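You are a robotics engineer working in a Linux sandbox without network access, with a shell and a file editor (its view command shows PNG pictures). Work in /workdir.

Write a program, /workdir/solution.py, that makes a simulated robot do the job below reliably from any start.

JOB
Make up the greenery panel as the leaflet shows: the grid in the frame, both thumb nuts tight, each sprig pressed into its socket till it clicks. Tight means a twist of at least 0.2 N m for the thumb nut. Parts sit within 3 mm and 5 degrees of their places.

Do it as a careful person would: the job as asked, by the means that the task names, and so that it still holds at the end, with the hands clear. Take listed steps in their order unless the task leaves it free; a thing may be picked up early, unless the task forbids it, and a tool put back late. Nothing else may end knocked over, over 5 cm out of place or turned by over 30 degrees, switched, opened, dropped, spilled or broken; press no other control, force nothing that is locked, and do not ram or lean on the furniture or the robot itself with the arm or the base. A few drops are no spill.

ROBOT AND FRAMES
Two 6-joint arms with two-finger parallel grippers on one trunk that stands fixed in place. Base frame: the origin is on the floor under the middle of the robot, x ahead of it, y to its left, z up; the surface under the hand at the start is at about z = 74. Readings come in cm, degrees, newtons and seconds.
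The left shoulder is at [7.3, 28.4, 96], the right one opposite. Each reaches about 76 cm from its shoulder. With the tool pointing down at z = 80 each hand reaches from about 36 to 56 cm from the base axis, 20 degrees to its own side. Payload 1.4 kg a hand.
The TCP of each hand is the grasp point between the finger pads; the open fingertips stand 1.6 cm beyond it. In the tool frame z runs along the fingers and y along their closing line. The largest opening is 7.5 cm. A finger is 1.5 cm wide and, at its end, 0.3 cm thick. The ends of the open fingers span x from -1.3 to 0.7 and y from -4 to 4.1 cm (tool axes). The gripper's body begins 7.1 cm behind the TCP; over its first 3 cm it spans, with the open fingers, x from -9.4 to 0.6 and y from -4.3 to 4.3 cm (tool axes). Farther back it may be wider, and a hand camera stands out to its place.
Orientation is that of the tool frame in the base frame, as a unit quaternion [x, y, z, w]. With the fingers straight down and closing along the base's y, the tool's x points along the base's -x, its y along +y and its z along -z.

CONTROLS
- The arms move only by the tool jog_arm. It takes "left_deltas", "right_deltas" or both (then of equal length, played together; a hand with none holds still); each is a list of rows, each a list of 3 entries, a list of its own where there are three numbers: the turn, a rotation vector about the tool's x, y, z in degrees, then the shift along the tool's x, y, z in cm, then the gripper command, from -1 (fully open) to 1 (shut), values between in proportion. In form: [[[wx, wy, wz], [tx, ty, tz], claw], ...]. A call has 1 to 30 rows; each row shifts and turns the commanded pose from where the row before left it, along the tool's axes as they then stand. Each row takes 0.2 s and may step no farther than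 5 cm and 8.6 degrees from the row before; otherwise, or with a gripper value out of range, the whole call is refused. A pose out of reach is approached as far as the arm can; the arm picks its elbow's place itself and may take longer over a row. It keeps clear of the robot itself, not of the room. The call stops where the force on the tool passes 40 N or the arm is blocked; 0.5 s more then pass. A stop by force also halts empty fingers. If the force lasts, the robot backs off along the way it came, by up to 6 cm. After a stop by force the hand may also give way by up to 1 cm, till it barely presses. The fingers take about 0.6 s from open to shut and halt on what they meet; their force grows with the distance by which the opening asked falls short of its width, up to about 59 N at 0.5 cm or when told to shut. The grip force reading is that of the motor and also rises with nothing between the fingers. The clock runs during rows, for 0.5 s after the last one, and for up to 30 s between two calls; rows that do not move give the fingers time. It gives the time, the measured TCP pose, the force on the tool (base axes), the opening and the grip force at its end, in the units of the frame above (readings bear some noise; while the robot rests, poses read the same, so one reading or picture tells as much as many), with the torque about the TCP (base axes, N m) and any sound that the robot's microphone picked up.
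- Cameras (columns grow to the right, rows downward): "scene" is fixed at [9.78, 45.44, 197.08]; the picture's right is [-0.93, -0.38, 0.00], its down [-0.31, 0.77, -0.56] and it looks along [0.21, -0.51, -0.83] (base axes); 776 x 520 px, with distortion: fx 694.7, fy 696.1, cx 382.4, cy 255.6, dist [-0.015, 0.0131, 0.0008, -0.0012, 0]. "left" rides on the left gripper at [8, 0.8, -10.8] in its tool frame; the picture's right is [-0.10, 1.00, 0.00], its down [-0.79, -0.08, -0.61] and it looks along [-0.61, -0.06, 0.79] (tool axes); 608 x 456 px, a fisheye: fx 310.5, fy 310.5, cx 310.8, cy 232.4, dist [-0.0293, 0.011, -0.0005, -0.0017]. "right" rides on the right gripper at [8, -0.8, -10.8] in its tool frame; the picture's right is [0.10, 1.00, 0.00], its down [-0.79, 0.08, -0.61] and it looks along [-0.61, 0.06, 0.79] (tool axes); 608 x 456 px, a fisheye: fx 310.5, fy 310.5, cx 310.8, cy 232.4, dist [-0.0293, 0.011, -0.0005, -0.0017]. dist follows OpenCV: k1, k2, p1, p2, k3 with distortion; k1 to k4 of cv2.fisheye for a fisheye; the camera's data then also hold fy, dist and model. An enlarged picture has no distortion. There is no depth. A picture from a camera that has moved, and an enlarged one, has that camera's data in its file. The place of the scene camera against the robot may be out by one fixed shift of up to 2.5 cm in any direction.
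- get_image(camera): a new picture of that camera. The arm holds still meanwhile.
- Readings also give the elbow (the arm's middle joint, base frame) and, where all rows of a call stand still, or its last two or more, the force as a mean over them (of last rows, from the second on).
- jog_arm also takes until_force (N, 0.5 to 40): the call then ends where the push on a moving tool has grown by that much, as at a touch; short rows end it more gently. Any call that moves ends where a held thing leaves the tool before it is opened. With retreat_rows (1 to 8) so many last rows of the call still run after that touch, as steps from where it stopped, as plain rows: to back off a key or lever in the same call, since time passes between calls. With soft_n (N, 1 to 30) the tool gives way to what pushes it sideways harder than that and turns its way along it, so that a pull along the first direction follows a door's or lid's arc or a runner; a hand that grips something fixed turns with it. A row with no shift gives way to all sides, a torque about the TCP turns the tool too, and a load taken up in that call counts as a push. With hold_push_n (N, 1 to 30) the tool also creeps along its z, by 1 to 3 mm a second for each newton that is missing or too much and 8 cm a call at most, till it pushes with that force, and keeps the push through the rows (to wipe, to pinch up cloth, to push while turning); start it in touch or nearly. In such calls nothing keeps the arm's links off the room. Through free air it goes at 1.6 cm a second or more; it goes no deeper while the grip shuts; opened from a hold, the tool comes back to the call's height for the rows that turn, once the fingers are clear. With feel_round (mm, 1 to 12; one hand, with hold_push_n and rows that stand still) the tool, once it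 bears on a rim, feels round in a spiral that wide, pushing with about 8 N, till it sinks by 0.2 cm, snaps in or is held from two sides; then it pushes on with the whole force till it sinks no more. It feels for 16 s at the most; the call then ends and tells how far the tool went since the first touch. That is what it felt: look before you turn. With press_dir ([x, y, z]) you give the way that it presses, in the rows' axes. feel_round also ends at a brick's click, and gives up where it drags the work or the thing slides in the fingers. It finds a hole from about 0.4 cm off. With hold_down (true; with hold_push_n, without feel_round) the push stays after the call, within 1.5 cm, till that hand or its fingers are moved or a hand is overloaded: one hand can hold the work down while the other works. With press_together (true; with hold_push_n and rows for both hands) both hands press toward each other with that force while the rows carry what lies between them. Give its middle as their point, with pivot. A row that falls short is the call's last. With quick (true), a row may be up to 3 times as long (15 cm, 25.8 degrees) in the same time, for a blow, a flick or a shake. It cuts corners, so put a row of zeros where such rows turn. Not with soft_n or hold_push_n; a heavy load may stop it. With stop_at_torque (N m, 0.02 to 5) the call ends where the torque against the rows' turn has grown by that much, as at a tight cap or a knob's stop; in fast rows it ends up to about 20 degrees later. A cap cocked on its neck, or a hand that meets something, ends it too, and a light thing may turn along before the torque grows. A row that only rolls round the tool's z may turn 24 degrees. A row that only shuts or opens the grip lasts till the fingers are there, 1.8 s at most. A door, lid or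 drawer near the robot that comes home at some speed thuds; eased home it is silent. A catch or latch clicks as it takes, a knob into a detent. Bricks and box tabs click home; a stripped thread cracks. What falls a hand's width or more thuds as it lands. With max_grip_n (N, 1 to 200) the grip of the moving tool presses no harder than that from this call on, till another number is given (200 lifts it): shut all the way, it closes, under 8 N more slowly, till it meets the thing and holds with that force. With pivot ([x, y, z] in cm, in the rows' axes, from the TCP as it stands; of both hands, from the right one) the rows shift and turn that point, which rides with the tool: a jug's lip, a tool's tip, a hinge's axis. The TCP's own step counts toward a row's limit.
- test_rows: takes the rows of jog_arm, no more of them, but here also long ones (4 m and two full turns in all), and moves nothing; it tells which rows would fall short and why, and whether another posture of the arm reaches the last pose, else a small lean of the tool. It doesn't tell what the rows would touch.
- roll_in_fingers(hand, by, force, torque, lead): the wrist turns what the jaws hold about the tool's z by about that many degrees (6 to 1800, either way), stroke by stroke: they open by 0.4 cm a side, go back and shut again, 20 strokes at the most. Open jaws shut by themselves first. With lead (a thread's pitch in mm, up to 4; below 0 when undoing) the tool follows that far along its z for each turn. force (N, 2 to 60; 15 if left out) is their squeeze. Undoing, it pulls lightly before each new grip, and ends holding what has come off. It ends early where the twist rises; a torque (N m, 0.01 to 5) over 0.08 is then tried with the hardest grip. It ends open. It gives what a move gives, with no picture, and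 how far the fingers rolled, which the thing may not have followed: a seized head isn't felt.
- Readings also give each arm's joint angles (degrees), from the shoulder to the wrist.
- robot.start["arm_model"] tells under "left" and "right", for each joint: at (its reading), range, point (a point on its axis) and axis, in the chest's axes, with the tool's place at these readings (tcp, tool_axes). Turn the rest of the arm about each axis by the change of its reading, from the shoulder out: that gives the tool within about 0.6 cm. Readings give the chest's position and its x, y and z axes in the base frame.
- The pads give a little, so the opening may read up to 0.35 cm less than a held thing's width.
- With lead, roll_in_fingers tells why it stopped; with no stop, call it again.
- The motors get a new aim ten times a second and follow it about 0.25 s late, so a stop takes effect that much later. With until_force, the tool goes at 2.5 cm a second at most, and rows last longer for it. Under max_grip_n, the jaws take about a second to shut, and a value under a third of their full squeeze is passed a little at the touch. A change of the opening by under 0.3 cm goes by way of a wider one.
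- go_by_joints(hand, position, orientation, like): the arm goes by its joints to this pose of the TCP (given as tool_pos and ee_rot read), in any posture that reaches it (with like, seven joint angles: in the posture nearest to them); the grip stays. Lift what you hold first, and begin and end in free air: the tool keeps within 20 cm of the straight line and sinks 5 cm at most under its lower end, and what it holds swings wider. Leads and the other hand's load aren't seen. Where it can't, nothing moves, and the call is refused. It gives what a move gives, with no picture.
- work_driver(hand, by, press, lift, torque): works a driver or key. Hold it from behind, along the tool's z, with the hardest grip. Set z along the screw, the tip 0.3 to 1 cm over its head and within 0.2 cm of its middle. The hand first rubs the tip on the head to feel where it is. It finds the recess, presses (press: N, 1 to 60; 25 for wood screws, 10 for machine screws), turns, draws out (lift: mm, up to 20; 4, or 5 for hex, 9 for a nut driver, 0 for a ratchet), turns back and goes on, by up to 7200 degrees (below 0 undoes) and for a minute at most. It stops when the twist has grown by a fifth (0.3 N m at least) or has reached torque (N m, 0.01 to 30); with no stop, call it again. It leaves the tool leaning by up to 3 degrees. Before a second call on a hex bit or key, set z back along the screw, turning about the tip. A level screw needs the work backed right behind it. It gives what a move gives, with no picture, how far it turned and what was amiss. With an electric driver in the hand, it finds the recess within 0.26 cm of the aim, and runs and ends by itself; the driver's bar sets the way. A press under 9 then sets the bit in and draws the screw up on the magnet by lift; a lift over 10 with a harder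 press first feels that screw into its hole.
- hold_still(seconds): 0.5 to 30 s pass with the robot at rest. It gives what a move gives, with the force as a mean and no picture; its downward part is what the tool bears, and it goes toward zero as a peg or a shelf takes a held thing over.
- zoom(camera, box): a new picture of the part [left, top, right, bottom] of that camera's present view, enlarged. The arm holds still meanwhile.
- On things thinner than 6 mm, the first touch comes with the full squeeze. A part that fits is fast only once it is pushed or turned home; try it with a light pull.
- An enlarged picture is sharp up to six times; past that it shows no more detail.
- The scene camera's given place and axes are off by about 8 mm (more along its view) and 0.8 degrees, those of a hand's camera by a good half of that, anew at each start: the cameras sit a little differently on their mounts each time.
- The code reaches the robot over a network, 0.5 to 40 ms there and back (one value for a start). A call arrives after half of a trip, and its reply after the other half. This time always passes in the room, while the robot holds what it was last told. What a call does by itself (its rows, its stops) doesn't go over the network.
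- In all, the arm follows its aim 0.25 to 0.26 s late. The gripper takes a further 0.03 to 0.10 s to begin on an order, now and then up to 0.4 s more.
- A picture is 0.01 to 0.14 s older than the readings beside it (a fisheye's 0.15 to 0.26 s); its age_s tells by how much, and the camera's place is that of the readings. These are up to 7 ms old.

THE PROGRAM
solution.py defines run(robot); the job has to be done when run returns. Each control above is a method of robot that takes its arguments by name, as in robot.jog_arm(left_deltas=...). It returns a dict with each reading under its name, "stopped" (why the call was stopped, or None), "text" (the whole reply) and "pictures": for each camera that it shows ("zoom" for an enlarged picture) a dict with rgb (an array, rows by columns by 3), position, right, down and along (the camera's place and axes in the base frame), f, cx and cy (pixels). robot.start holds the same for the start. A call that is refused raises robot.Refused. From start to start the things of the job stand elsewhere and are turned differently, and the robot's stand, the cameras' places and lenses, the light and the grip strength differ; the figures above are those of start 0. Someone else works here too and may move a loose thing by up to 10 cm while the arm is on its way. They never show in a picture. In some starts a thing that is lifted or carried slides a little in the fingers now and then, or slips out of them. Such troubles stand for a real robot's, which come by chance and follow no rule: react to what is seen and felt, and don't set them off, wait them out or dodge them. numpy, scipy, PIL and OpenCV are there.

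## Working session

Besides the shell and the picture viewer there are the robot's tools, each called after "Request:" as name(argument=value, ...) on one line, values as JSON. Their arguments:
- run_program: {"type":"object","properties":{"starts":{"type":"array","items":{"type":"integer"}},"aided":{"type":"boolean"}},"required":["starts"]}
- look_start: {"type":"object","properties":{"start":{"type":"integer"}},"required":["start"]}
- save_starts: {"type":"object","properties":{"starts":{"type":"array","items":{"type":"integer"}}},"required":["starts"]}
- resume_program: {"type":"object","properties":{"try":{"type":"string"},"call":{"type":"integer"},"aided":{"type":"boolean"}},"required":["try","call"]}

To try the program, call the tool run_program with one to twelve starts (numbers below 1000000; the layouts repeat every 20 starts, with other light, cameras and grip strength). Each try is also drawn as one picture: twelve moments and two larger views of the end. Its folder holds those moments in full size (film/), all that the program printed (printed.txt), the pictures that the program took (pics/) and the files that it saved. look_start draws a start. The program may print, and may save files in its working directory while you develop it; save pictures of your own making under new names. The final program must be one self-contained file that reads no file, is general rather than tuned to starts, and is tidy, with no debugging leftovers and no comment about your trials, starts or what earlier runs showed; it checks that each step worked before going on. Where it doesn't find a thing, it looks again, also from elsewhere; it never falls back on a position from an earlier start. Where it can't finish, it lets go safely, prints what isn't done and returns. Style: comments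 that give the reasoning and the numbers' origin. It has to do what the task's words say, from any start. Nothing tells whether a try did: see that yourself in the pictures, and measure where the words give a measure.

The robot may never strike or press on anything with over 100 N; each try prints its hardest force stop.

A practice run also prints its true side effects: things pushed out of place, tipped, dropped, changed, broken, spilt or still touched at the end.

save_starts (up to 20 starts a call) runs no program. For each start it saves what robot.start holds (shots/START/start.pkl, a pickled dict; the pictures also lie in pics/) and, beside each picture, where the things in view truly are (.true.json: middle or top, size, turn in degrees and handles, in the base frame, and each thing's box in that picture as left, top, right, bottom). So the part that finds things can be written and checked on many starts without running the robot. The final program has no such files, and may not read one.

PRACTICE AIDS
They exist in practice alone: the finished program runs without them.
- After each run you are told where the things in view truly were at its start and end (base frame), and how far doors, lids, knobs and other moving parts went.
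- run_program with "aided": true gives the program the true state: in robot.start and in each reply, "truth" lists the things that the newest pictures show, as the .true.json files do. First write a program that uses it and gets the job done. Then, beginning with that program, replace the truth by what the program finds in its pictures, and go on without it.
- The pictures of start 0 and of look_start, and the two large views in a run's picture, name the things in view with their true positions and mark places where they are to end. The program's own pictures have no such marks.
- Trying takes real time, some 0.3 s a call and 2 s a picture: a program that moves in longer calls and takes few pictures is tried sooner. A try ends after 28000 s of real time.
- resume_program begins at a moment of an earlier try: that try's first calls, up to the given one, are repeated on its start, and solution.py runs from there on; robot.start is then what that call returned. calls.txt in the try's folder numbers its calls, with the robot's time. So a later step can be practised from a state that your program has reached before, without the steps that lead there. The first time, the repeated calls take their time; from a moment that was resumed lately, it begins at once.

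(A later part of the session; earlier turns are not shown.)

View /workdir/view/a.png

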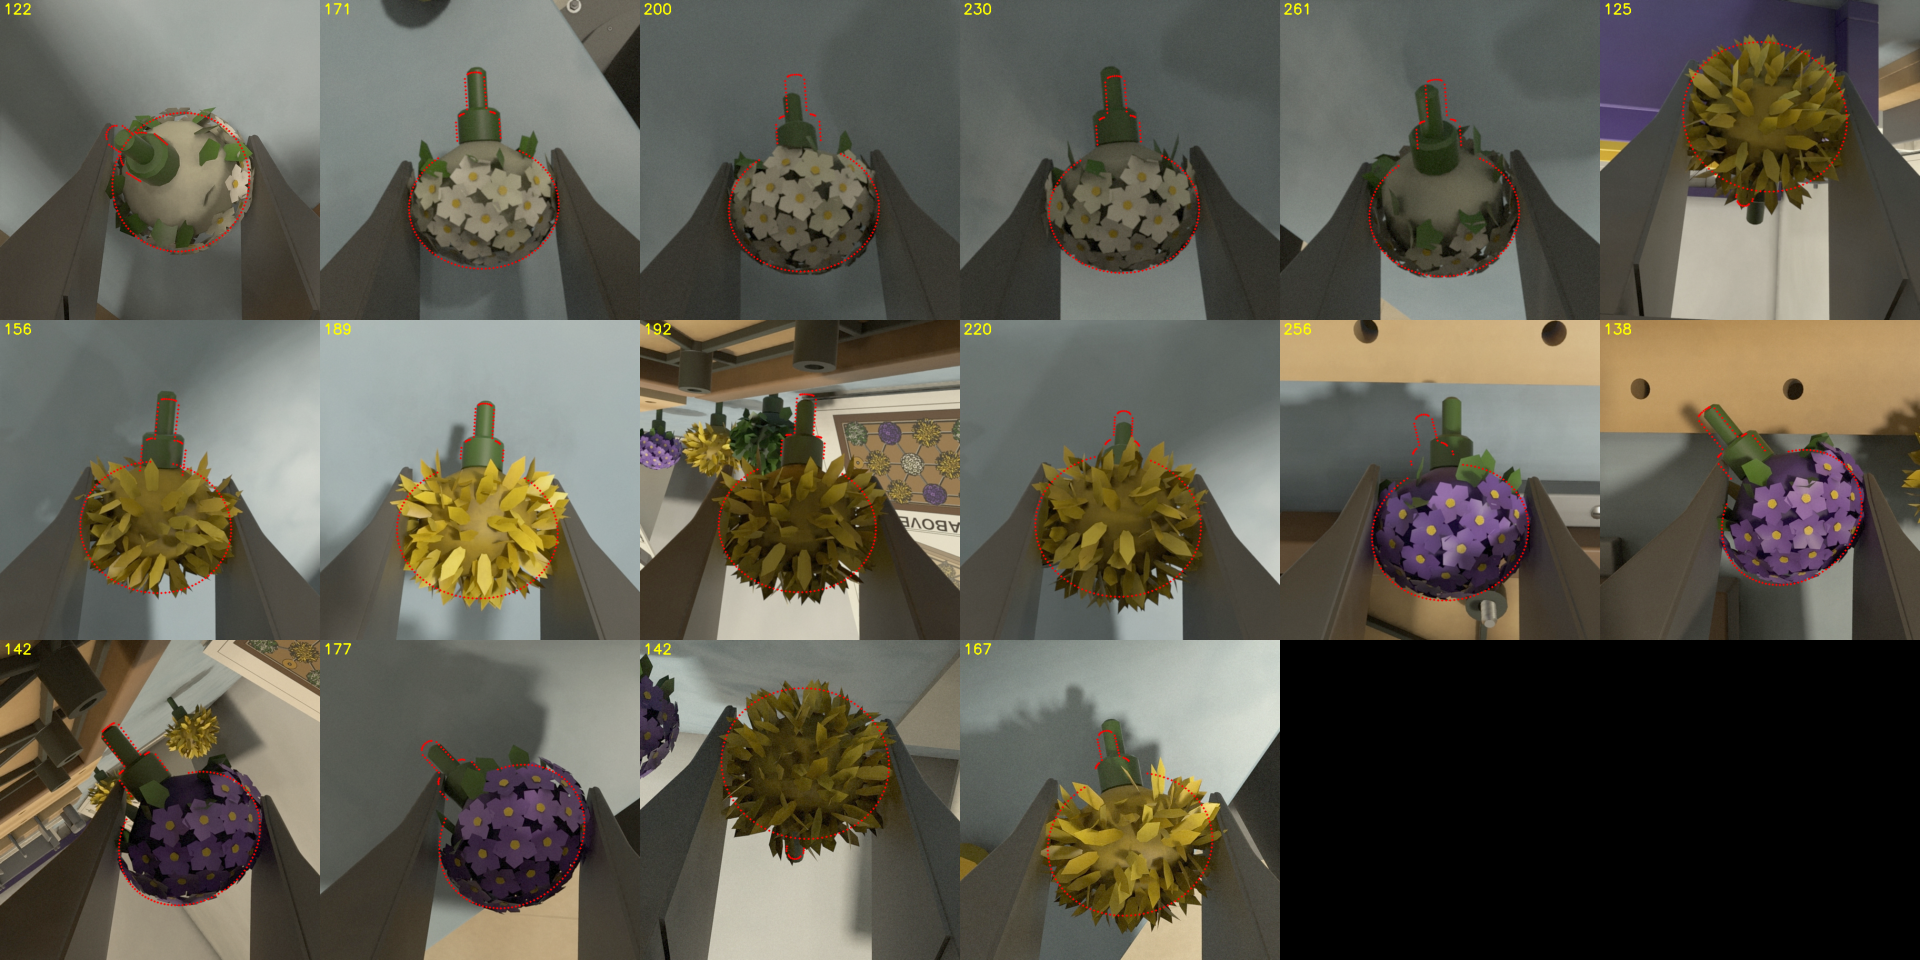

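```bash
cd /workdir; ls; wc -l src/*; cat src/10_core.py src/20_parts.py src/30_kin.py
```

```text
dev
pics
runs
shots
solution.py
src
start0
view
  115 src/10_core.py
   43 src/20_parts.py
  111 src/30_kin.py
  161 src/40_pic.py
  338 src/50_fit.py
  226 src/60_arm.py
  182 src/70_world.py
  167 src/80_cell.py
  358 src/85_handle.py
  300 src/90_job.py
 2001 total
import itertools
from collections import namedtuple
from functools import cached_property, partial

import cv2
import numpy as np
from scipy import ndimage
from scipy.optimize import least_squares
from scipy.spatial.transform import Rotation


class Trouble(Exception):
    """A step did not work out; the hand is empty or can safely let go."""


# ---------------------------------------------------------------------------
# Geometry (cm and degrees throughout; a pose is a 4 x 4 matrix)
# ---------------------------------------------------------------------------

ZERO, UP = np.zeros(3), np.array([0.0, 0.0, 1.0])


def norm(v):
    return np.linalg.norm(v, axis=-1)


def unit(v):
    v = np.asarray(v, float)
    return v / (norm(v)[..., None] + 1e-12)


def sind(angle):
    return np.sin(np.radians(angle))


def cosd(angle):
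    return np.cos(np.radians(angle))


def atan2d(y, x):
    return np.degrees(np.arctan2(y, x))


def angle_between(a, b):
    return atan2d(norm(np.cross(a, b)), np.sum(a * b, -1))


def rot(vector):
    return Rotation.from_rotvec(vector, degrees=True).as_matrix()


def rotvec(matrix):
    return Rotation.from_matrix(matrix).as_rotvec(degrees=True)


def about(axis, angle):
    """Rotation matrices about the x, y or z axis (0, 1, 2), for any array of angles."""
    i, j = (axis + 1) % 3, (axis + 2) % 3
    R = np.zeros(np.shape(angle) + (3, 3))
    R[..., axis, axis] = 1
    R[..., i, i] = R[..., j, j] = cosd(angle)
    R[..., j, i] = sind(angle)
    R[..., i, j] = -R[..., j, i]
    return R


def swing(a, b):
    """The smallest rotation that takes direction a to direction b."""
    return rot(unit(np.cross(a, b) + [1e-9, 0, 0]) * angle_between(a, b))


def pose(R, p):
    T = np.zeros(np.broadcast_shapes(np.shape(R)[:-2], np.shape(p)[:-1]) + (4, 4))
    T[..., :3, :3], T[..., :3, 3], T[..., 3, 3] = R, p, 1
    return T


def shift(p):
    return pose(np.eye(3), p)


def flat_pose(x, y, yaw, z):
    return pose(about(2, yaw), [x, y, z])


def raised(T, height):
    return shift(height * UP) @ T


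def yaw_of(T):
    return atan2d(T[..., 1, 0], T[..., 0, 0])


def inv(T):
    Rt = np.swapaxes(T[..., :3, :3], -1, -2)
    return pose(Rt, -(Rt @ T[..., :3, 3:])[..., 0])


def apply(T, points):
    """Points carried by one pose, or (n x 3) points by each of several poses."""
    if T.ndim == 2:
        return np.asarray(points, float) @ T[:3, :3].T + T[:3, 3]
    return np.asarray(points, float) @ np.swapaxes(T[..., :3, :3], -1, -2) + T[..., None, :3, 3]


def nudge(T, x):
    """T turned by x[:3] and shifted by x[3:6] in its own axes."""
    return T @ pose(rot(x[:3]), x[3:6])


def lattice(*axes):
    """All combinations of the given values, one per row."""
    return np.stack(np.meshgrid(*axes, indexing="ij"), -1).reshape(-1, len(axes)).astype(float)


# ---------------------------------------------------------------------------
# The parts. Sizes were measured in enlarged pictures; each origin is the
# middle of the part's underside, with x along its long side.
# ---------------------------------------------------------------------------

TABLE = 74.0                       # height of the work surface, as the task gives it

FRAME_OUTER = (14.5, 9.78)         # half length and half width
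FRAME_INNER = (13.0, 8.26)
FRAME_RIM, FRAME_FLOOR = 2.08, 0.9  # heights of the rim and of the back board

PITCH, ROW = 6.8, 5.89             # the sockets form equilateral triangles
GRID_BORDER = (12.6, 7.9)          # middle lines of the outer bars
BAR = 0.31                         # width and height of a bar
SOCKET_RADIUS, SOCKET_TOP = 0.65, 1.77
STUD_X = 11.22                     # the eyes and the studs lie on the long middle line
STUD_RADIUS, STUD_TOP = 0.29, 2.7
EYE_RADIUS, EYE_TOP = 0.85, 0.8
STEM_RADIUS, STEM_LENGTH = 0.28, 1.2
COLLAR_RADIUS, COLLAR_LENGTH = 0.63, 1.0
SPRIG_HEIGHT = 3.85                # from the stem's tip to the middle of the head
FLATNESS = np.array([1, 1, 0.83])  # a head is a flattened ball

# Nuts and sprigs have their origin in the middle of the head and z pointing away from the foot.
# Each kind: its colour, how many there are, the head's radius, and its middle over the foot.
Kind = namedtuple("Kind", "name colour count radius height")
NUT = Kind("thumb nut", "yellow", 2, 1.25, 1.4)
WHITE = Kind("white sprig", "white", 1, 2.17, SPRIG_HEIGHT)
YELLOW = Kind("yellow sprig", "yellow", 4, 2.35, SPRIG_HEIGHT)
PURPLE = Kind("purple sprig", "purple", 2, 2.17, SPRIG_HEIGHT)
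BOXWOOD = Kind("boxwood sprig", "boxwood", 4, 2.25, SPRIG_HEIGHT)

# The leaflet's steps 4 to 7 with the sockets of its view from above. The pattern is the
# same after half a turn, so it does not matter which way round the grid lies.
PLANTING = {
    WHITE: [(0, 0)],
    YELLOW: [(PITCH, 0), (-PITCH, 0), (PITCH / 2, ROW), (-PITCH / 2, -ROW)],
    PURPLE: [(-PITCH / 2, ROW), (PITCH / 2, -ROW)],
    BOXWOOD: [(1.5 * PITCH, ROW), (1.5 * PITCH, -ROW), (-1.5 * PITCH, ROW), (-1.5 * PITCH, -ROW)],
}
SOCKETS = np.array([socket for sockets in PLANTING.values() for socket in sockets], float)


# ---------------------------------------------------------------------------
# Arm kinematics. Lengths and ranges are those of robot.start["arm_model"].
# ---------------------------------------------------------------------------

SIDE = {"left": -1, "right": 1}    # the two arms' joints 1, 5 and 6 count in opposite senses
UPPER_ARM, FOREARM, WRIST, CRANK = 26.40, 25.22, 7.40, 13.76
WRIST_TO_TCP = np.array([4.40, 0.0, 16.63])
# The elbow is straight at CRANK degrees. It is kept 22 degrees from there, as the lever by which
# joint friction shows as a force on the tool goes to nothing in a straight arm.
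JOINT_LOW = np.array([-148.0, -88.0, 36.0, -88.0, 2.0, -118.0])
JOINT_HIGH = np.array([173.0, 118.0, 175.0, 88.0, 178.0, 118.0])


def shoulder(hand):
    return np.array([6.0, -30.0 * SIDE[hand], 96.0])


def forward(hand, q):
    """TCP poses for joint angles (... x 6)."""
    q, side = np.asarray(q, float), SIDE[hand]
    links = np.cumsum(q[..., 1:4], -1) - [0, CRANK, 0]
    lengths = np.array([UPPER_ARM, FOREARM, WRIST])
    radius, heading = 2.0 + sind(links) @ lengths, side * q[..., 0]
    wrist = np.stack([radius * cosd(heading), radius * sind(heading), cosd(links) @ lengths], -1)
    R = (about(2, heading) @ about(1, links[..., 2])
         @ about(0, side * (q[..., 4] - 90)) @ about(2, side * q[..., 5]))
    return pose(R, shoulder(hand) + wrist + R @ WRIST_TO_TCP)


def inverse(hand, T):
    """Joint angles for TCP poses; the elbow comes out straight where a pose is too far."""
    R, side = T[..., :3, :3], SIDE[hand]
    wrist = T[..., :3, 3] - R @ WRIST_TO_TCP - shoulder(hand)
    heading = atan2d(wrist[..., 1], wrist[..., 0])
    local = about(2, -heading) @ R
    pitch = atan2d(local[..., 0, 2], local[..., 2, 2]) % 360
    lean = -np.degrees(np.arcsin(np.clip(local[..., 1, 2], -1, 1)))
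    roll = atan2d(local[..., 1, 0], local[..., 1, 1])
    r = norm(wrist[..., :2]) - 2.0 - WRIST * sind(pitch)
    z = wrist[..., 2] - WRIST * cosd(pitch)
    cosine = np.clip((r * r + z * z - UPPER_ARM ** 2 - FOREARM ** 2) / (2 * UPPER_ARM * FOREARM), -1, 1)
    bend = np.degrees(np.arccos(cosine))
    upper = atan2d(r, z) - atan2d(FOREARM * sind(bend), UPPER_ARM + FOREARM * cosine)
    elbow = bend + CRANK
    return np.stack([side * heading, upper, elbow, pitch - upper - elbow, 90 + side * lean, side * roll], -1)


def joint_margin(q):
    return np.minimum(q - JOINT_LOW, JOINT_HIGH - q).min(-1)


def hand_axes(heading, lean):
    """Fingers that close along a level line and lean from straight down toward the heading.

    The camera is on the side away from the heading, so a lean brings it lower.
    """
    return about(2, heading) @ about(1, 180.0 - np.asarray(lean))


def nominal_mount(hand):
    """The hand camera's pose in the tool frame, as the task gives it."""
    side = SIDE[hand]
    along = unit([-0.609, 0.060 * side, 0.791])
    down = unit(np.cross(along, [0.0975 * side, 0.995, 0.0]))
    return pose(np.column_stack([np.cross(down, along), down, along]), [8.0, -0.8 * side, -10.8])


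class ArmErrors:
    """How an arm truly stands for given motor readings.

    The numbers are the joints' offsets, their sag under the arm's weight, the turn and shift
    of the arm's foot, the turn of the camera about the fingertips, a scale, and a shift of the
    hand on the wrist. Fitted to views of the grid and the frame they bring the readings' error
    from degrees and centimetres down to about 0.2 degrees and 0.1 cm. SPREAD is the size to be
    expected of each.
    """
    SPREAD = np.array([1, 1, 1, 3, 2, 2, 0.5, 0.5, 0.6, 0.4, 0.5, 0.6, 0.3, 0.5, 0.5, 0.4, 0.2, 0.3, 0.1, 0.002,
                       0.15, 0.1, 0.05])

    def __init__(self, hand):
        self.hand = hand
        self.values = np.zeros(len(self.SPREAD))
        self.mount_at_tips = nominal_mount(hand)

    def tool(self, q, values=None):
        x = self.values if values is None else values
        links = np.cumsum(q[..., 1:4], -1) - [0, CRANK, 0]
        upper, fore, tool = np.moveaxis(sind(links), -1, 0)
        # Each joint sags with the level reach of the links beyond it.
        levers = np.stack([1.3 * upper + fore + 0.3 * tool, fore + 0.3 * tool, tool,
                           cosd(q[..., 4]) * cosd(links[..., 2])], -1)
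        bent = q + x[:6]
        bent[..., 1:5] += x[6:10] * levers
        foot = shoulder(self.hand)
        T = pose(rot(x[10:13]), x[13:16]) @ shift(-foot) @ forward(self.hand, bent) @ shift(x[20:23])
        T[..., :3, 3] = foot + T[..., :3, 3] * (1 + x[19])
        return T

    def mount(self, values=None):
        x = self.values if values is None else values
        return pose(rot(x[16:19]), Fingers.TIP) @ shift(-Fingers.TIP) @ self.mount_at_tips

    def reading(self, T):
        """The pose to command so that the tool truly stands at T."""
        aim = T
        for _ in range(3):
            q = inverse(self.hand, aim)
            aim = forward(self.hand, q) @ inv(self.tool(q)) @ T
        return aim
```

```bash
cd /workdir; cat src/40_pic.py src/50_fit.py
```

```text
# ---------------------------------------------------------------------------
# Pictures and colours
# ---------------------------------------------------------------------------

def log_colour(rgb):
    """log(R/G), log(B/G) and log brightness; shade changes only the last of them."""
    logs = np.log(rgb + 4.0)       # the 4 calms the grain of nearly black pixels
    return np.stack([logs[..., 0] - logs[..., 1], logs[..., 2] - logs[..., 1], logs[..., 1]], -1)


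def table_colour(rgb):
    """The table is the bluest large thing in view; its colour takes out a camera's cast."""
    colours = log_colour(cv2.GaussianBlur(rgb.astype(np.float32), (0, 0), 1.0)).reshape(-1, 3)
    colours = colours[(colours[:, 2] > 3.6) & (np.abs(colours[:, 1]) < 0.3)]
    blueness = colours[:, 1] - colours[:, 0]
    return np.median(colours[blueness > np.percentile(blueness, 97) - 0.12], 0)


def above(value, limit, width):
    """A soft 'value > limit', from 0 to 1."""
    return np.clip(0.5 + (value - limit) / width, 0.0, 1.0)


def likeness(colours, name):
    """How much colours, taken relative to the table's, look like the named material (0 to 1).

    Typical (red, blue) values: hand and grid (0.16, -0.15), white flower and paper
    (0.16, -0.26), wood (0.38, -0.54), yellow grass and brass (0.35, -1.3), boxwood
    (-0.25, -0.9), purple (0.45, 0.5). The limits lie halfway between neighbours.
    """
    red, blue, light = np.moveaxis(colours, -1, 0)
    if name == "table":
        return above(blue - red, -0.17, 0.1) * above(0.2, np.hypot(red, blue), 0.06)
    if name == "hand":
        return above(0.14, np.hypot(red - 0.16, blue + 0.15), 0.1) * above(-0.1, light, 0.3)
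    if name == "wood":
        return above(red, 0.26, 0.1) * above(-0.27, blue, 0.1) * above(blue, -0.85, 0.15)
    if name == "yellow":
        return above(-0.82, blue, 0.2) * above(red, 0.15, 0.1) * above(0.65, red, 0.1)
    if name == "boxwood":
        return above(-0.25, blue, 0.15) * above(0.29, np.abs(red + 0.26), 0.1)
    if name == "stem":             # light thrown back by wood moves it from (-0.2, -0.4) to (0.1, -1.0)
        return above(-0.19, red + 0.45 * blue, 0.1) * above(0.2, red, 0.1)
    if name == "purple":
        return above(red + blue, 0.33, 0.2) * above(blue, -0.05, 0.1)
    if name == "white":
        return above(0.11, np.abs(red - 0.16), 0.06) * above(0.17, np.abs(blue + 0.31), 0.06)
    raise ValueError(name)


def sample(image, uv):
    """The image's values at pixel positions (... x 2), interpolated."""
    flat = np.clip(uv, -1e4, 1e4).reshape(-1, 2).astype(np.float32)
    count = len(flat)
    flat = np.pad(flat, ((0, 1000 - count % 1000), (0, 0))).reshape(-1, 1000, 2)
    values = cv2.remap(image, flat, None, cv2.INTER_LINEAR, borderMode=cv2.BORDER_REPLICATE)
    return values.reshape((-1,) + image.shape[2:])[:count].reshape(uv.shape[:-1] + image.shape[2:])


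def finger_corners(side, gap):
    """Corners of one finger's plate in the tool frame: straight toward the camera, slanted behind."""
    outline = [(0.7, 1.6, 0.3), (-0.45, 1.6, 0.3), (-4.3, -3.0, 1.0), (-7.0, -6.5, 1.6), (0.7, -6.5, 2.3)]
    return np.array([(x, side * (gap / 2 + y), z) for x, z, thick in outline for y in (0, thick)])


HAND_BODY = lattice([-11.5, 0.9], [-5.0, 5.0], [-6.3, -10.5])


class Picture:
    """A picture with its lens; T is the camera's pose as well as it is known."""

    def __init__(self, data, tint, arm=None):
        self.rgb, self.tint, self.arm = data["rgb"], tint, arm
        self.size = np.array(self.rgb.shape[1::-1])
        self.focal = np.array([data["f"], data.get("fy", data["f"])])
        self.centre = np.array([data["cx"], data["cy"]]) - 0.5    # given from the pixels' corners
        self.model, self.dist = data.get("model"), data.get("dist")
        axes = np.column_stack([data["right"], data["down"], data["along"]])
        self.stand = pose(Rotation.from_matrix(axes).as_matrix(), data["position"])
        if arm:
            self.q, self.gap = arm.q, arm.gap
        self.masks = {}

    @property
    def T(self):
        return self.arm.errors.tool(self.q) @ self.arm.errors.mount() if self.arm else self.stand

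    def pixels(self, P):
        """Pixel positions of points given in the camera's axes."""
        k = self.dist
        if self.model == "fisheye":
            r = np.hypot(P[..., 0], P[..., 1]) + 1e-9
            theta = np.arctan2(r, P[..., 2])
            xy = P[..., :2] * (theta * self.fisheye_gain(theta) / r)[..., None]
        else:
            xy = P[..., :2] / np.maximum(P[..., 2:], 1e-2)
            if self.model:
                x, y = xy[..., 0], xy[..., 1]
                r2 = np.minimum(x * x + y * y, 1.0)
                gain = 1 + r2 * (k[0] + r2 * (k[1] + r2 * k[4]))
                xy = np.stack([x * gain + 2 * k[2] * x * y + k[3] * (r2 + 2 * x * x),
                               y * gain + k[2] * (r2 + 2 * y * y) + 2 * k[3] * x * y], -1)
        return xy * self.focal + self.centre

    def fisheye_gain(self, theta):
        k, t2 = self.dist, np.minimum(theta, 1.4) ** 2
        return 1 + t2 * (k[0] + t2 * (k[1] + t2 * (k[2] + t2 * k[3])))

    def rays(self, uv):
        """Unit lines of sight, in the camera's axes, through pixel positions."""
        xy = (np.asarray(uv, float) - self.centre) / self.focal
        if self.model == "fisheye":
            r = theta = norm(xy)[..., None] + 1e-9
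            for _ in range(5):
                theta = r / self.fisheye_gain(theta)
            return np.concatenate([xy / r * np.sin(theta), np.cos(theta)], -1)
        ray = np.concatenate([xy, np.ones_like(xy[..., :1])], -1)
        for _ in range(3 if self.model else 0):
            ray[..., :2] += xy - (self.pixels(ray) - self.centre) / self.focal
        return unit(ray)

    def project(self, points):
        return self.pixels(apply(inv(self.T), points))

    def on_plane(self, uv, z):
        T = self.T
        ray = self.rays(uv) @ T[:3, :3].T
        return T[:3, 3] + ray * ((z - T[2, 3]) / ray[..., 2:])

    @cached_property
    def smooth(self):
        return cv2.GaussianBlur(self.rgb.astype(np.float32), (0, 0), 0.8 if self.model else 1.3)

    @cached_property
    def colours(self):
        return (log_colour(self.smooth) - self.tint).astype(np.float32)

    def mask(self, name):
        if name not in self.masks:
            self.masks[name] = likeness(self.colours, name).astype(np.float32)
        return self.masks[name]

    @cached_property
    def clear(self):
        """1 where the picture shows the room, 0 at its border and on the camera's own hand."""
        clear = np.zeros(self.size[::-1], np.uint8)
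        clear[2:-2, 2:-2] = 1
        if self.model == "fisheye":      # its corners are black
            clear &= cv2.circle(np.zeros_like(clear), tuple(self.centre.astype(int).tolist()), 332, 1, -1)
        if self.arm:
            to_camera = inv(self.arm.errors.mount())
            for corners in (finger_corners(1, self.gap), finger_corners(-1, self.gap), HAND_BODY):
                for triangle in itertools.combinations(apply(to_camera, corners), 3):
                    rim = np.linspace(triangle, np.roll(triangle, -1, 0), 4, False, axis=1).reshape(-1, 3)
                    cv2.fillPoly(clear, [np.clip(self.pixels(rim), -3e4, 3e4).astype(np.int32)], 0)
        return clear.astype(np.float32)

    def sees(self, uv):
        return sample(self.clear, uv) > 0.99


# ---------------------------------------------------------------------------
# Fitting the parts' outlines to pictures
# ---------------------------------------------------------------------------
# A shape has outline(eye): points on its visible edges as seen from eye, with the direction
# of the edge and the outward side at each; and contrast(points, inner, outer): how much the
# colours on the two sides of an edge look like its own at those points. Its swell is how much
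# larger or smaller it may look all round, which must not be taken for nearer or farther.

def straight(a, b, outward, spacing, trim=0.0):
    """Outline rows (point, direction, outward) along the line from a to b."""
    a, b = np.asarray(a, float), np.asarray(b, float)
    length, along = norm(b - a), unit(b - a)
    steps = np.linspace(trim, length - trim, max(2, round((length - 2 * trim) / spacing)))
    return np.array([(a + t * along, along, outward) for t in steps])


def arc(centre, radius, toward, span, count):
    """Outline rows on a level circle, within span degrees of the direction toward."""
    outward = about(2, np.linspace(-span, span, count)) @ unit(np.multiply(toward, [1, 1, 0]))
    return np.stack([centre + radius * outward, np.cross(UP, outward), outward], 1)


def flanks(eye, foot, top, radius, spacing):
    """Outline rows on both sides of a cylinder."""
    side = unit(np.cross(np.subtract(top, foot), eye - foot))
    return np.concatenate([straight(foot + radius * s, top + radius * s, s, spacing) for s in (side, -side)])


def post(eye, foot, top, radius):
    """Outline rows all round an upright cylinder."""
    foot, top = np.asarray(foot, float), np.asarray(top, float)
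    return np.concatenate([arc(top, radius, (top - eye) * np.sign(eye[2] - top[2]), 80, 18),
                           arc(foot, radius, (eye - foot) * np.sign(eye[2] - foot[2]), 80, 18),
                           flanks(eye, foot + 0.1 * UP, top - 0.1 * UP, radius, 0.1)])


def find_edges(pic, shape, T, reach):
    """Search across a shape's outline (at pose T in the camera's axes) for its true edges.

    Returns the outline points that were found, for each the normal of the plane through the
    camera and the edge, and the number of points that were in view.
    """
    rows = shape.outline(inv(T)[:3, 3])
    points = apply(T, rows[:, 0])
    across = unit(np.cross(points, rows[:, 1] @ T[:3, :3].T))
    across *= np.sign(np.sum(across * (rows[:, 2] @ T[:3, :3].T), 1))[:, None]
    # Samples lie half a blur width apart; the two sides' colours are read four samples off.
    step = np.median(norm(np.vstack([points, T[:3, 3]]))) / pic.focal[0] * (0.5 if pic.model else 1.2)
    half = int(max(reach / step, 3)) + 4
    offsets = np.arange(-half, half + 1) * step
    uv = pic.pixels(points[:, None] + across[:, None] * offsets[:, None])
    rgb = sample(pic.smooth, uv)
    colours = log_colour(rgb) - pic.tint
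    slope = norm(rgb[:, 5:-3] - rgb[:, 3:-5])
    in_view = pic.sees(uv) | isinstance(shape, Fingers)
    fitting = shape.contrast(rows[:, 0], colours[:, :-8], colours[:, 8:]) * in_view[:, :-8] * in_view[:, 8:]
    peak = (slope[:, 1:-1] >= slope[:, :-2]) & (slope[:, 1:-1] > slope[:, 2:])
    merit = peak * (fitting * slope)[:, 1:-1] * (1 - 0.5 * (offsets[5:-5] / offsets[-5]) ** 2)
    n, best = np.arange(len(rows)), merit.argmax(1) + 1
    found = (merit.max(1) > 0) & (fitting[n, best] > 0.5)
    before, at, after = slope[n, best - 1], slope[n, best], slope[n, best + 1]
    offset = offsets[best + 4] + 0.5 * step * (before - after) / np.minimum(before - 2 * at + after, -1e-6)
    sight = unit(points + across * offset[:, None])
    normals = unit(across - sight * np.sum(across * sight, 1)[:, None])
    return rows[found, 0], normals[found], int(np.sum(in_view[:, half - 4] & in_view[:, half + 4]))


class Fit:
    """The pose place(x) that lays a shape's outline on its edges in the pictures.

    x is held near 0 within spread. reaches are the search widths, round by round. The pose is
    in the frame in which the cameras are given (the room if they are left out). support is
    the share of the visible outline that lies on edges, count the number of such points.
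    """

    def __init__(self, pics, shape, place, spread, reaches, cameras=None):
        views = [inv(T) for T in cameras or [pic.T for pic in pics]]
        spread = np.asarray(spread, float)
        x = np.zeros(len(spread) + 1)      # in units of spread; the last is the swell
        for reach in reaches:
            found = [find_edges(pic, shape, view @ place(x[:-1] * spread), reach) for pic, view in zip(pics, views)]
            distance = np.mean([norm((view @ place(x[:-1] * spread))[:3, 3]) for view in views])
            scale = reach / 5 / distance

            def misses(y):
                T, swell = place(y[:-1] * spread), y[-1] * shape.swell
                return np.concatenate([np.sum(unit(apply(view @ T, points) + swell * normals) * normals, 1)
                                       for view, (points, normals, _) in zip(views, found)]) / scale

            for _ in range(4):     # Gauss-Newton steps in which stray edges count for little
                miss = misses(x)
                slopes = np.column_stack([(misses(x + d) - miss) / 1e-4 for d in np.eye(len(x)) * 1e-4])
                weighted = slopes.T / (1 + miss ** 2) / 10     # about 10 neighbours share one error
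                x = x - np.linalg.solve(weighted @ slopes + np.eye(len(x)), weighted @ miss + x)
        self.x, self.T = x[:-1] * spread, place(x[:-1] * spread)
        self.covariance = np.linalg.inv(weighted @ slopes + np.eye(len(x)))[:-1, :-1] * np.outer(spread, spread)
        self.count = int(np.sum(np.abs(misses(x)) < 2))
        self.support = self.count / max(1, sum(seen for _, _, seen in found))


def fit_near(pics, shape, guess, turn, level, height, reaches):
    """A fit round a guess that may be tilted and turned by turn (two angles), and shifted by level and height."""
    return Fit(pics, shape, lambda x: pose(guess[:3, :3] @ rot(x[:3]), guess[:3, 3] + x[3:]),
               [turn[0], turn[0], turn[1], level, level, height], reaches)


class Fingers:
    """The outline of the open fingers' last 2.5 cm, in the tool frame."""
    swell = 0.0
    TIP = np.array([0.7, 0.0, 1.6])     # midway between the corners nearest the camera
    # Each edge: its ends, with y counted from the pad, and its outward side.
    EDGES = [((0.7, 0.33, 1.3), (0.7, 0.78, -1.1), (0, 1, 0)), ((0.7, 0.1, 1.62), (0.7, 0.2, 1.62), (0.8, 0, 0.6)),
             ((0.6, 0, 1.51), (-0.3, 0, 1.45), (0, -1, 0)), ((-0.42, 0, 1.33), (-2.0, 0, -0.62), (0, -1, 0))]

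    def __init__(self, gap):
        rows = np.concatenate([straight(a, b, out, 0.2) for a, b, out in self.EDGES])
        rows[:, 0, 1] += gap / 2
        self.rows = np.concatenate([rows, rows * [1, -1, 1]])

    def outline(self, eye):
        return self.rows

    @staticmethod
    def contrast(points, inner, outer):
        return (likeness(inner, "hand") * above(norm(outer - inner), 0.18, 0.1)
                * above(outer[..., 2], inner[..., 2], 0.2))


def find_mount(hand, pics):
    """The camera's true pose in the tool frame, from where the fingers show in its pictures."""
    fingers, mount = Fingers(pics[0].gap), nominal_mount(hand)
    grey = np.mean([pic.mask("hand") for pic in pics], 0)     # the background changes, the fingers stay
    sideways = np.arange(-1.4, 1.41, 0.07)                    # three times the mount's usual error
    shifts = lattice(sideways, sideways, np.arange(-1.8, 1.81, 0.3)) @ mount[:3, :3].T
    inner, outer = (sample(grey, pics[0].pixels(apply(inv(mount), shifts[:, None] + fingers.rows[:, 0]
                                                      + d * fingers.rows[:, 2]))) for d in (-0.12, 0.12))
    tip = fingers.TIP + shifts[(inner - outer).mean(1).argmax()]
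    fit = Fit(pics, fingers, lambda x: pose(about(2, x[3]), tip + x[:3]) @ shift(-fingers.TIP),
              [0.3] * 4, (0.2, 0.12, 0.08), [mount] * len(pics))
    if fit.support < 0.4:
        raise Trouble(f"the {hand} camera does not show its fingers")
    return inv(fit.T) @ mount


class Frame:
    """The wooden frame: its outline and that of its back board within the rim."""
    swell = 0.0
    cue_height = 1.5

    @staticmethod
    def outline(eye):
        rows = []
        for axis, sign in itertools.product((0, 1), (1, -1)):
            out, along = np.eye(3)[axis] * sign, np.eye(3)[1 - axis]
            # A wall that faces the eye is seen down to its foot; otherwise its top edge shows.
            for half, z in ((FRAME_OUTER, 0.0 if eye @ out > FRAME_OUTER[axis] else FRAME_RIM),
                            (FRAME_INNER, FRAME_RIM if eye @ out > FRAME_INNER[axis] else FRAME_FLOOR)):
                middle, end = out * half[axis] + UP * z, along * half[1 - axis]
                edge = straight(middle - end, middle + end, out, 0.5, 0.6)
                if z == 0.0:       # a grey stop on the table hides the middle of each side's foot
                    edge = edge[np.abs(edge[:, 0] @ along) > 0.68 * half[1 - axis]]
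                rows.append(edge)
        return np.concatenate(rows)

    @staticmethod
    def contrast(points, inner, outer):
        outside = np.any(np.abs(points[:, :2]) > np.add(FRAME_INNER, 0.5), 1)[:, None]
        brown_in, brown_out = (above(side[..., 0], 0.26, 0.1) for side in (inner, outer))
        lighter = inner[..., 2] - outer[..., 2]
        return brown_in * np.where(outside, 1 - brown_out, brown_out * above(lighter, 0.1, 0.1))

    @staticmethod
    def cue(pic, uv):
        return sample(pic.mask("wood") - pic.mask("table"), uv)

    @staticmethod
    def pattern(xy):
        beyond = (np.abs(xy) - FRAME_OUTER).max(-1)
        return (beyond < 0) * np.where(beyond > -3, 1.0, 0.3) - (beyond > 0) * (beyond < 3)


class Studs:
    """The frame's two studs: bright steel against the wood."""
    swell = 0.03

    @staticmethod
    def outline(eye):
        return np.concatenate([post(eye, (x, 0, FRAME_FLOOR), (x, 0, STUD_TOP - 0.05), STUD_RADIUS)
                               for x in (STUD_X, -STUD_X)])

    @staticmethod
    def contrast(points, inner, outer):
        return above(outer[..., 0] - inner[..., 0], 0.06, 0.04) * above(inner[..., 2] - outer[..., 2], -0.6, 0.2)


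def grid_bars():
    """The grid's long bars as outline rows on their middle lines, clear of the sockets."""
    (x, y), z, rows = GRID_BORDER, BAR / 2, []
    for side in (1, -1):
        inner = [((0, 0), (side * PITCH, 0)), ((side * PITCH, 0), (side * STUD_X, 0))]
        for k in (-PITCH, 0, PITCH):
            corners = [(k, 0), (k - PITCH / 2, side * ROW), (k + PITCH / 2, side * ROW)]
            inner += itertools.combinations(corners, 2)
        border = [((-x, side * y), (x, side * y)), ((side * x, -y), (side * x, y))]
        for bars, trim in ((inner, 1.3), (border, 0.6)):
            rows += [straight((*a, z), (*b, z), unit([a[1] - b[1], b[0] - a[0], 0]), 0.7, trim) for a, b in bars]
    return np.concatenate(rows)


class Grid:
    """The lattice grid: both edges of its dark bars, and the far rims of its sockets and eyes."""
    swell = 0.02
    cue_height = BAR / 2
    BARS = grid_bars()

    @classmethod
    def outline(cls, eye):
        middle, along, side = cls.BARS.transpose(1, 0, 2)
        facing = np.sign(np.sum((eye - middle) * side, 1))[:, None]
        corner = (side - facing * UP) * BAR / 2
        rows = [np.stack([middle + s * corner, along, s * side], 1) for s in (1, -1)]
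        tops = [((*xy, SOCKET_TOP), SOCKET_RADIUS) for xy in SOCKETS]
        tops += [((x, 0, EYE_TOP), EYE_RADIUS) for x in (STUD_X, -STUD_X)]
        return np.concatenate(rows + [arc(top, radius, top - eye, 90, 7) for top, radius in tops])

    @staticmethod
    def contrast(points, inner, outer):
        return above(outer[..., 2] - inner[..., 2], 0.25, 0.2)

    @staticmethod
    def cue(pic, uv):
        light = sample(pic.colours, uv)[..., 2]
        return np.minimum(cv2.morphologyEx(light, cv2.MORPH_BLACKHAT, np.ones((7, 7))), 0.6)

    @classmethod
    def pattern(cls, xy):
        distance = norm(xy[..., None, :] - cls.BARS[:, 0, :2]).min(-1)
        ridge, near = np.exp(-(distance / 0.7) ** 2), distance < 2.5
        return (ridge - ridge[near].mean()) * near


class Socket:
    """One socket, about the middle of its top: dark against the wood, and its hole darker still."""
    swell = 0.02

    @staticmethod
    def outline(eye):
        return np.concatenate([post(eye, -SOCKET_TOP * UP, ZERO, SOCKET_RADIUS), arc(ZERO, 0.29, eye, 170, 30)])

    @staticmethod
    def contrast(points, inner, outer):
        return above(outer[..., 2] - inner[..., 2], 0.25, 0.2) * above(0.3, norm(inner[..., :2] - [0.14, -0.25]), 0.1)


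class Nut:
    """A thumb nut's head, and as much of its neck as stands out from behind that."""
    swell = 0.01

    @staticmethod
    def outline(eye):
        neck = post(eye, -NUT.height * UP, -0.6 * UP, 0.76)
        sight = neck[:, None, 0] + np.linspace(-3, 3, 40)[:, None] * unit(eye)
        on_head = ((norm(sight[..., :2]) < 1.3) & (np.abs(sight[..., 2]) < 0.7)).any(1)
        return np.concatenate([post(eye, -0.59 * UP, 0.59 * UP, 1.255), neck[~on_head]])

    @staticmethod
    def contrast(points, inner, outer):
        return above(outer[..., 1] - inner[..., 1], 0.25, 0.2) * above(inner[..., 0], 0.05, 0.1)


class Head:
    """A sprig's head, apart from where the stem stands out from it."""
    swell = 0.2

    def __init__(self, kind):
        self.kind = kind

    def outline(self, eye):
        ball = arc(ZERO, self.kind.radius, (1, 0, 0), 178.5, 120) @ swing(UP, eye / FLATNESS).T
        return ball[ball[:, 2, 2] > -0.85] * FLATNESS

    def contrast(self, points, inner, outer):
        return likeness(inner, self.kind.colour) * (1 - likeness(outer, self.kind.colour))


class Stem(Head):
    """A sprig's green stem and collar, as far as they show. Both have a chamfer of about 0.08 cm."""
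    swell = 0.02
    TIP, SHOULDER = -SPRIG_HEIGHT * UP, (STEM_LENGTH - SPRIG_HEIGHT) * UP

    def outline(self, eye):
        outward = (eye - self.TIP) * np.sign(eye[2] - self.TIP[2])
        stem = np.concatenate([arc(self.TIP, STEM_RADIUS - 0.07, outward, 70, 9),
                               flanks(eye, self.TIP + 0.1 * UP, self.SHOULDER - 0.1 * UP, STEM_RADIUS, 0.1)])
        rim = arc(self.SHOULDER, COLLAR_RADIUS - 0.1, outward, 75, 21)
        collar = flanks(eye, self.SHOULDER + 0.15 * UP, self.SHOULDER + (COLLAR_LENGTH - 0.1) * UP, COLLAR_RADIUS, 0.1)
        sight = stem[:, None, 0] - self.SHOULDER + np.linspace(-2, 2, 41)[:, None] * unit(eye - self.TIP)
        on_collar = (norm(sight[..., :2]) < COLLAR_RADIUS) & (sight[..., 2] > 0.03)
        rows = np.concatenate([stem[~on_collar.any(1)], rim[:5], rim[-5:], collar])
        return rows[self.shows(rows[:, 0], eye)]

    def shows(self, points, eye):
        """Whether points are neither behind the head nor, if that is green too, in front of it."""
        points, sight = points / FLATNESS, unit((eye - points) / FLATNESS)
        in_front = (np.sum(points * sight, -1) > 0) & (self.kind != BOXWOOD)
        return in_front | (norm(np.cross(points, sight)) > self.kind.radius + 0.2)


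def match_from_above(pic, shape, z, near=None, within=6.0):
    """Rough pose of the frame or grid: its pattern is tried on the picture laid flat."""
    cell, half = 0.5, 42           # 21 cm from the middle holds either pattern at any turn
    if near is None:               # everything that the arms can reach
        low, high, yaws = np.array([10.0, -70.0]), np.array([75.0, 70.0]), np.arange(0, 180, 4)
    else:
        low, high, yaws = near[:2, 3] - within, near[:2, 3] + within, yaw_of(near) + np.arange(-9, 10, 3)
    xs, ys = (np.arange(a - half * cell, b + half * cell, cell / 2) - cell / 4 for a, b in zip(low, high))
    xs, ys = xs[:len(xs) // 2 * 2], ys[:len(ys) // 2 * 2]
    uv = pic.project(lattice(xs, ys, [z + shape.cue_height])).reshape(len(xs), len(ys), 2)
    cue = cv2.resize(shape.cue(pic, uv) * pic.sees(uv), None, fx=0.5, fy=0.5, interpolation=cv2.INTER_AREA)
    span = np.arange(-half, half + 1)
    cells = lattice(span, span).reshape(len(span), len(span), 2)
    pattern = shape.pattern(cells * cell).astype(np.float32)
    best = (-np.inf, None)
    for yaw in yaws:
        turned = sample(pattern, (cells @ about(2, yaw)[:2, :2])[..., ::-1] + half)
        scores = cv2.matchTemplate(cue, turned, cv2.TM_CCORR)
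        if scores.max() > best[0]:
            place = low + np.array(np.unravel_index(scores.argmax(), scores.shape)) * cell
            best = (scores.max(), flat_pose(*place, yaw, z))
    return best[1]


def fit_panel(pic, shape, guess, reaches=(1.5, 1.0, 0.6, 0.35, 0.2)):
    """The frame's or grid's pose in one picture, or None if too little of it is made out."""
    fit = Fit([pic], shape, lambda x: nudge(guess, x), [3, 3, 3, 2, 2, 2], reaches)
    return fit if fit.count > 120 and fit.support > 0.55 else None
```

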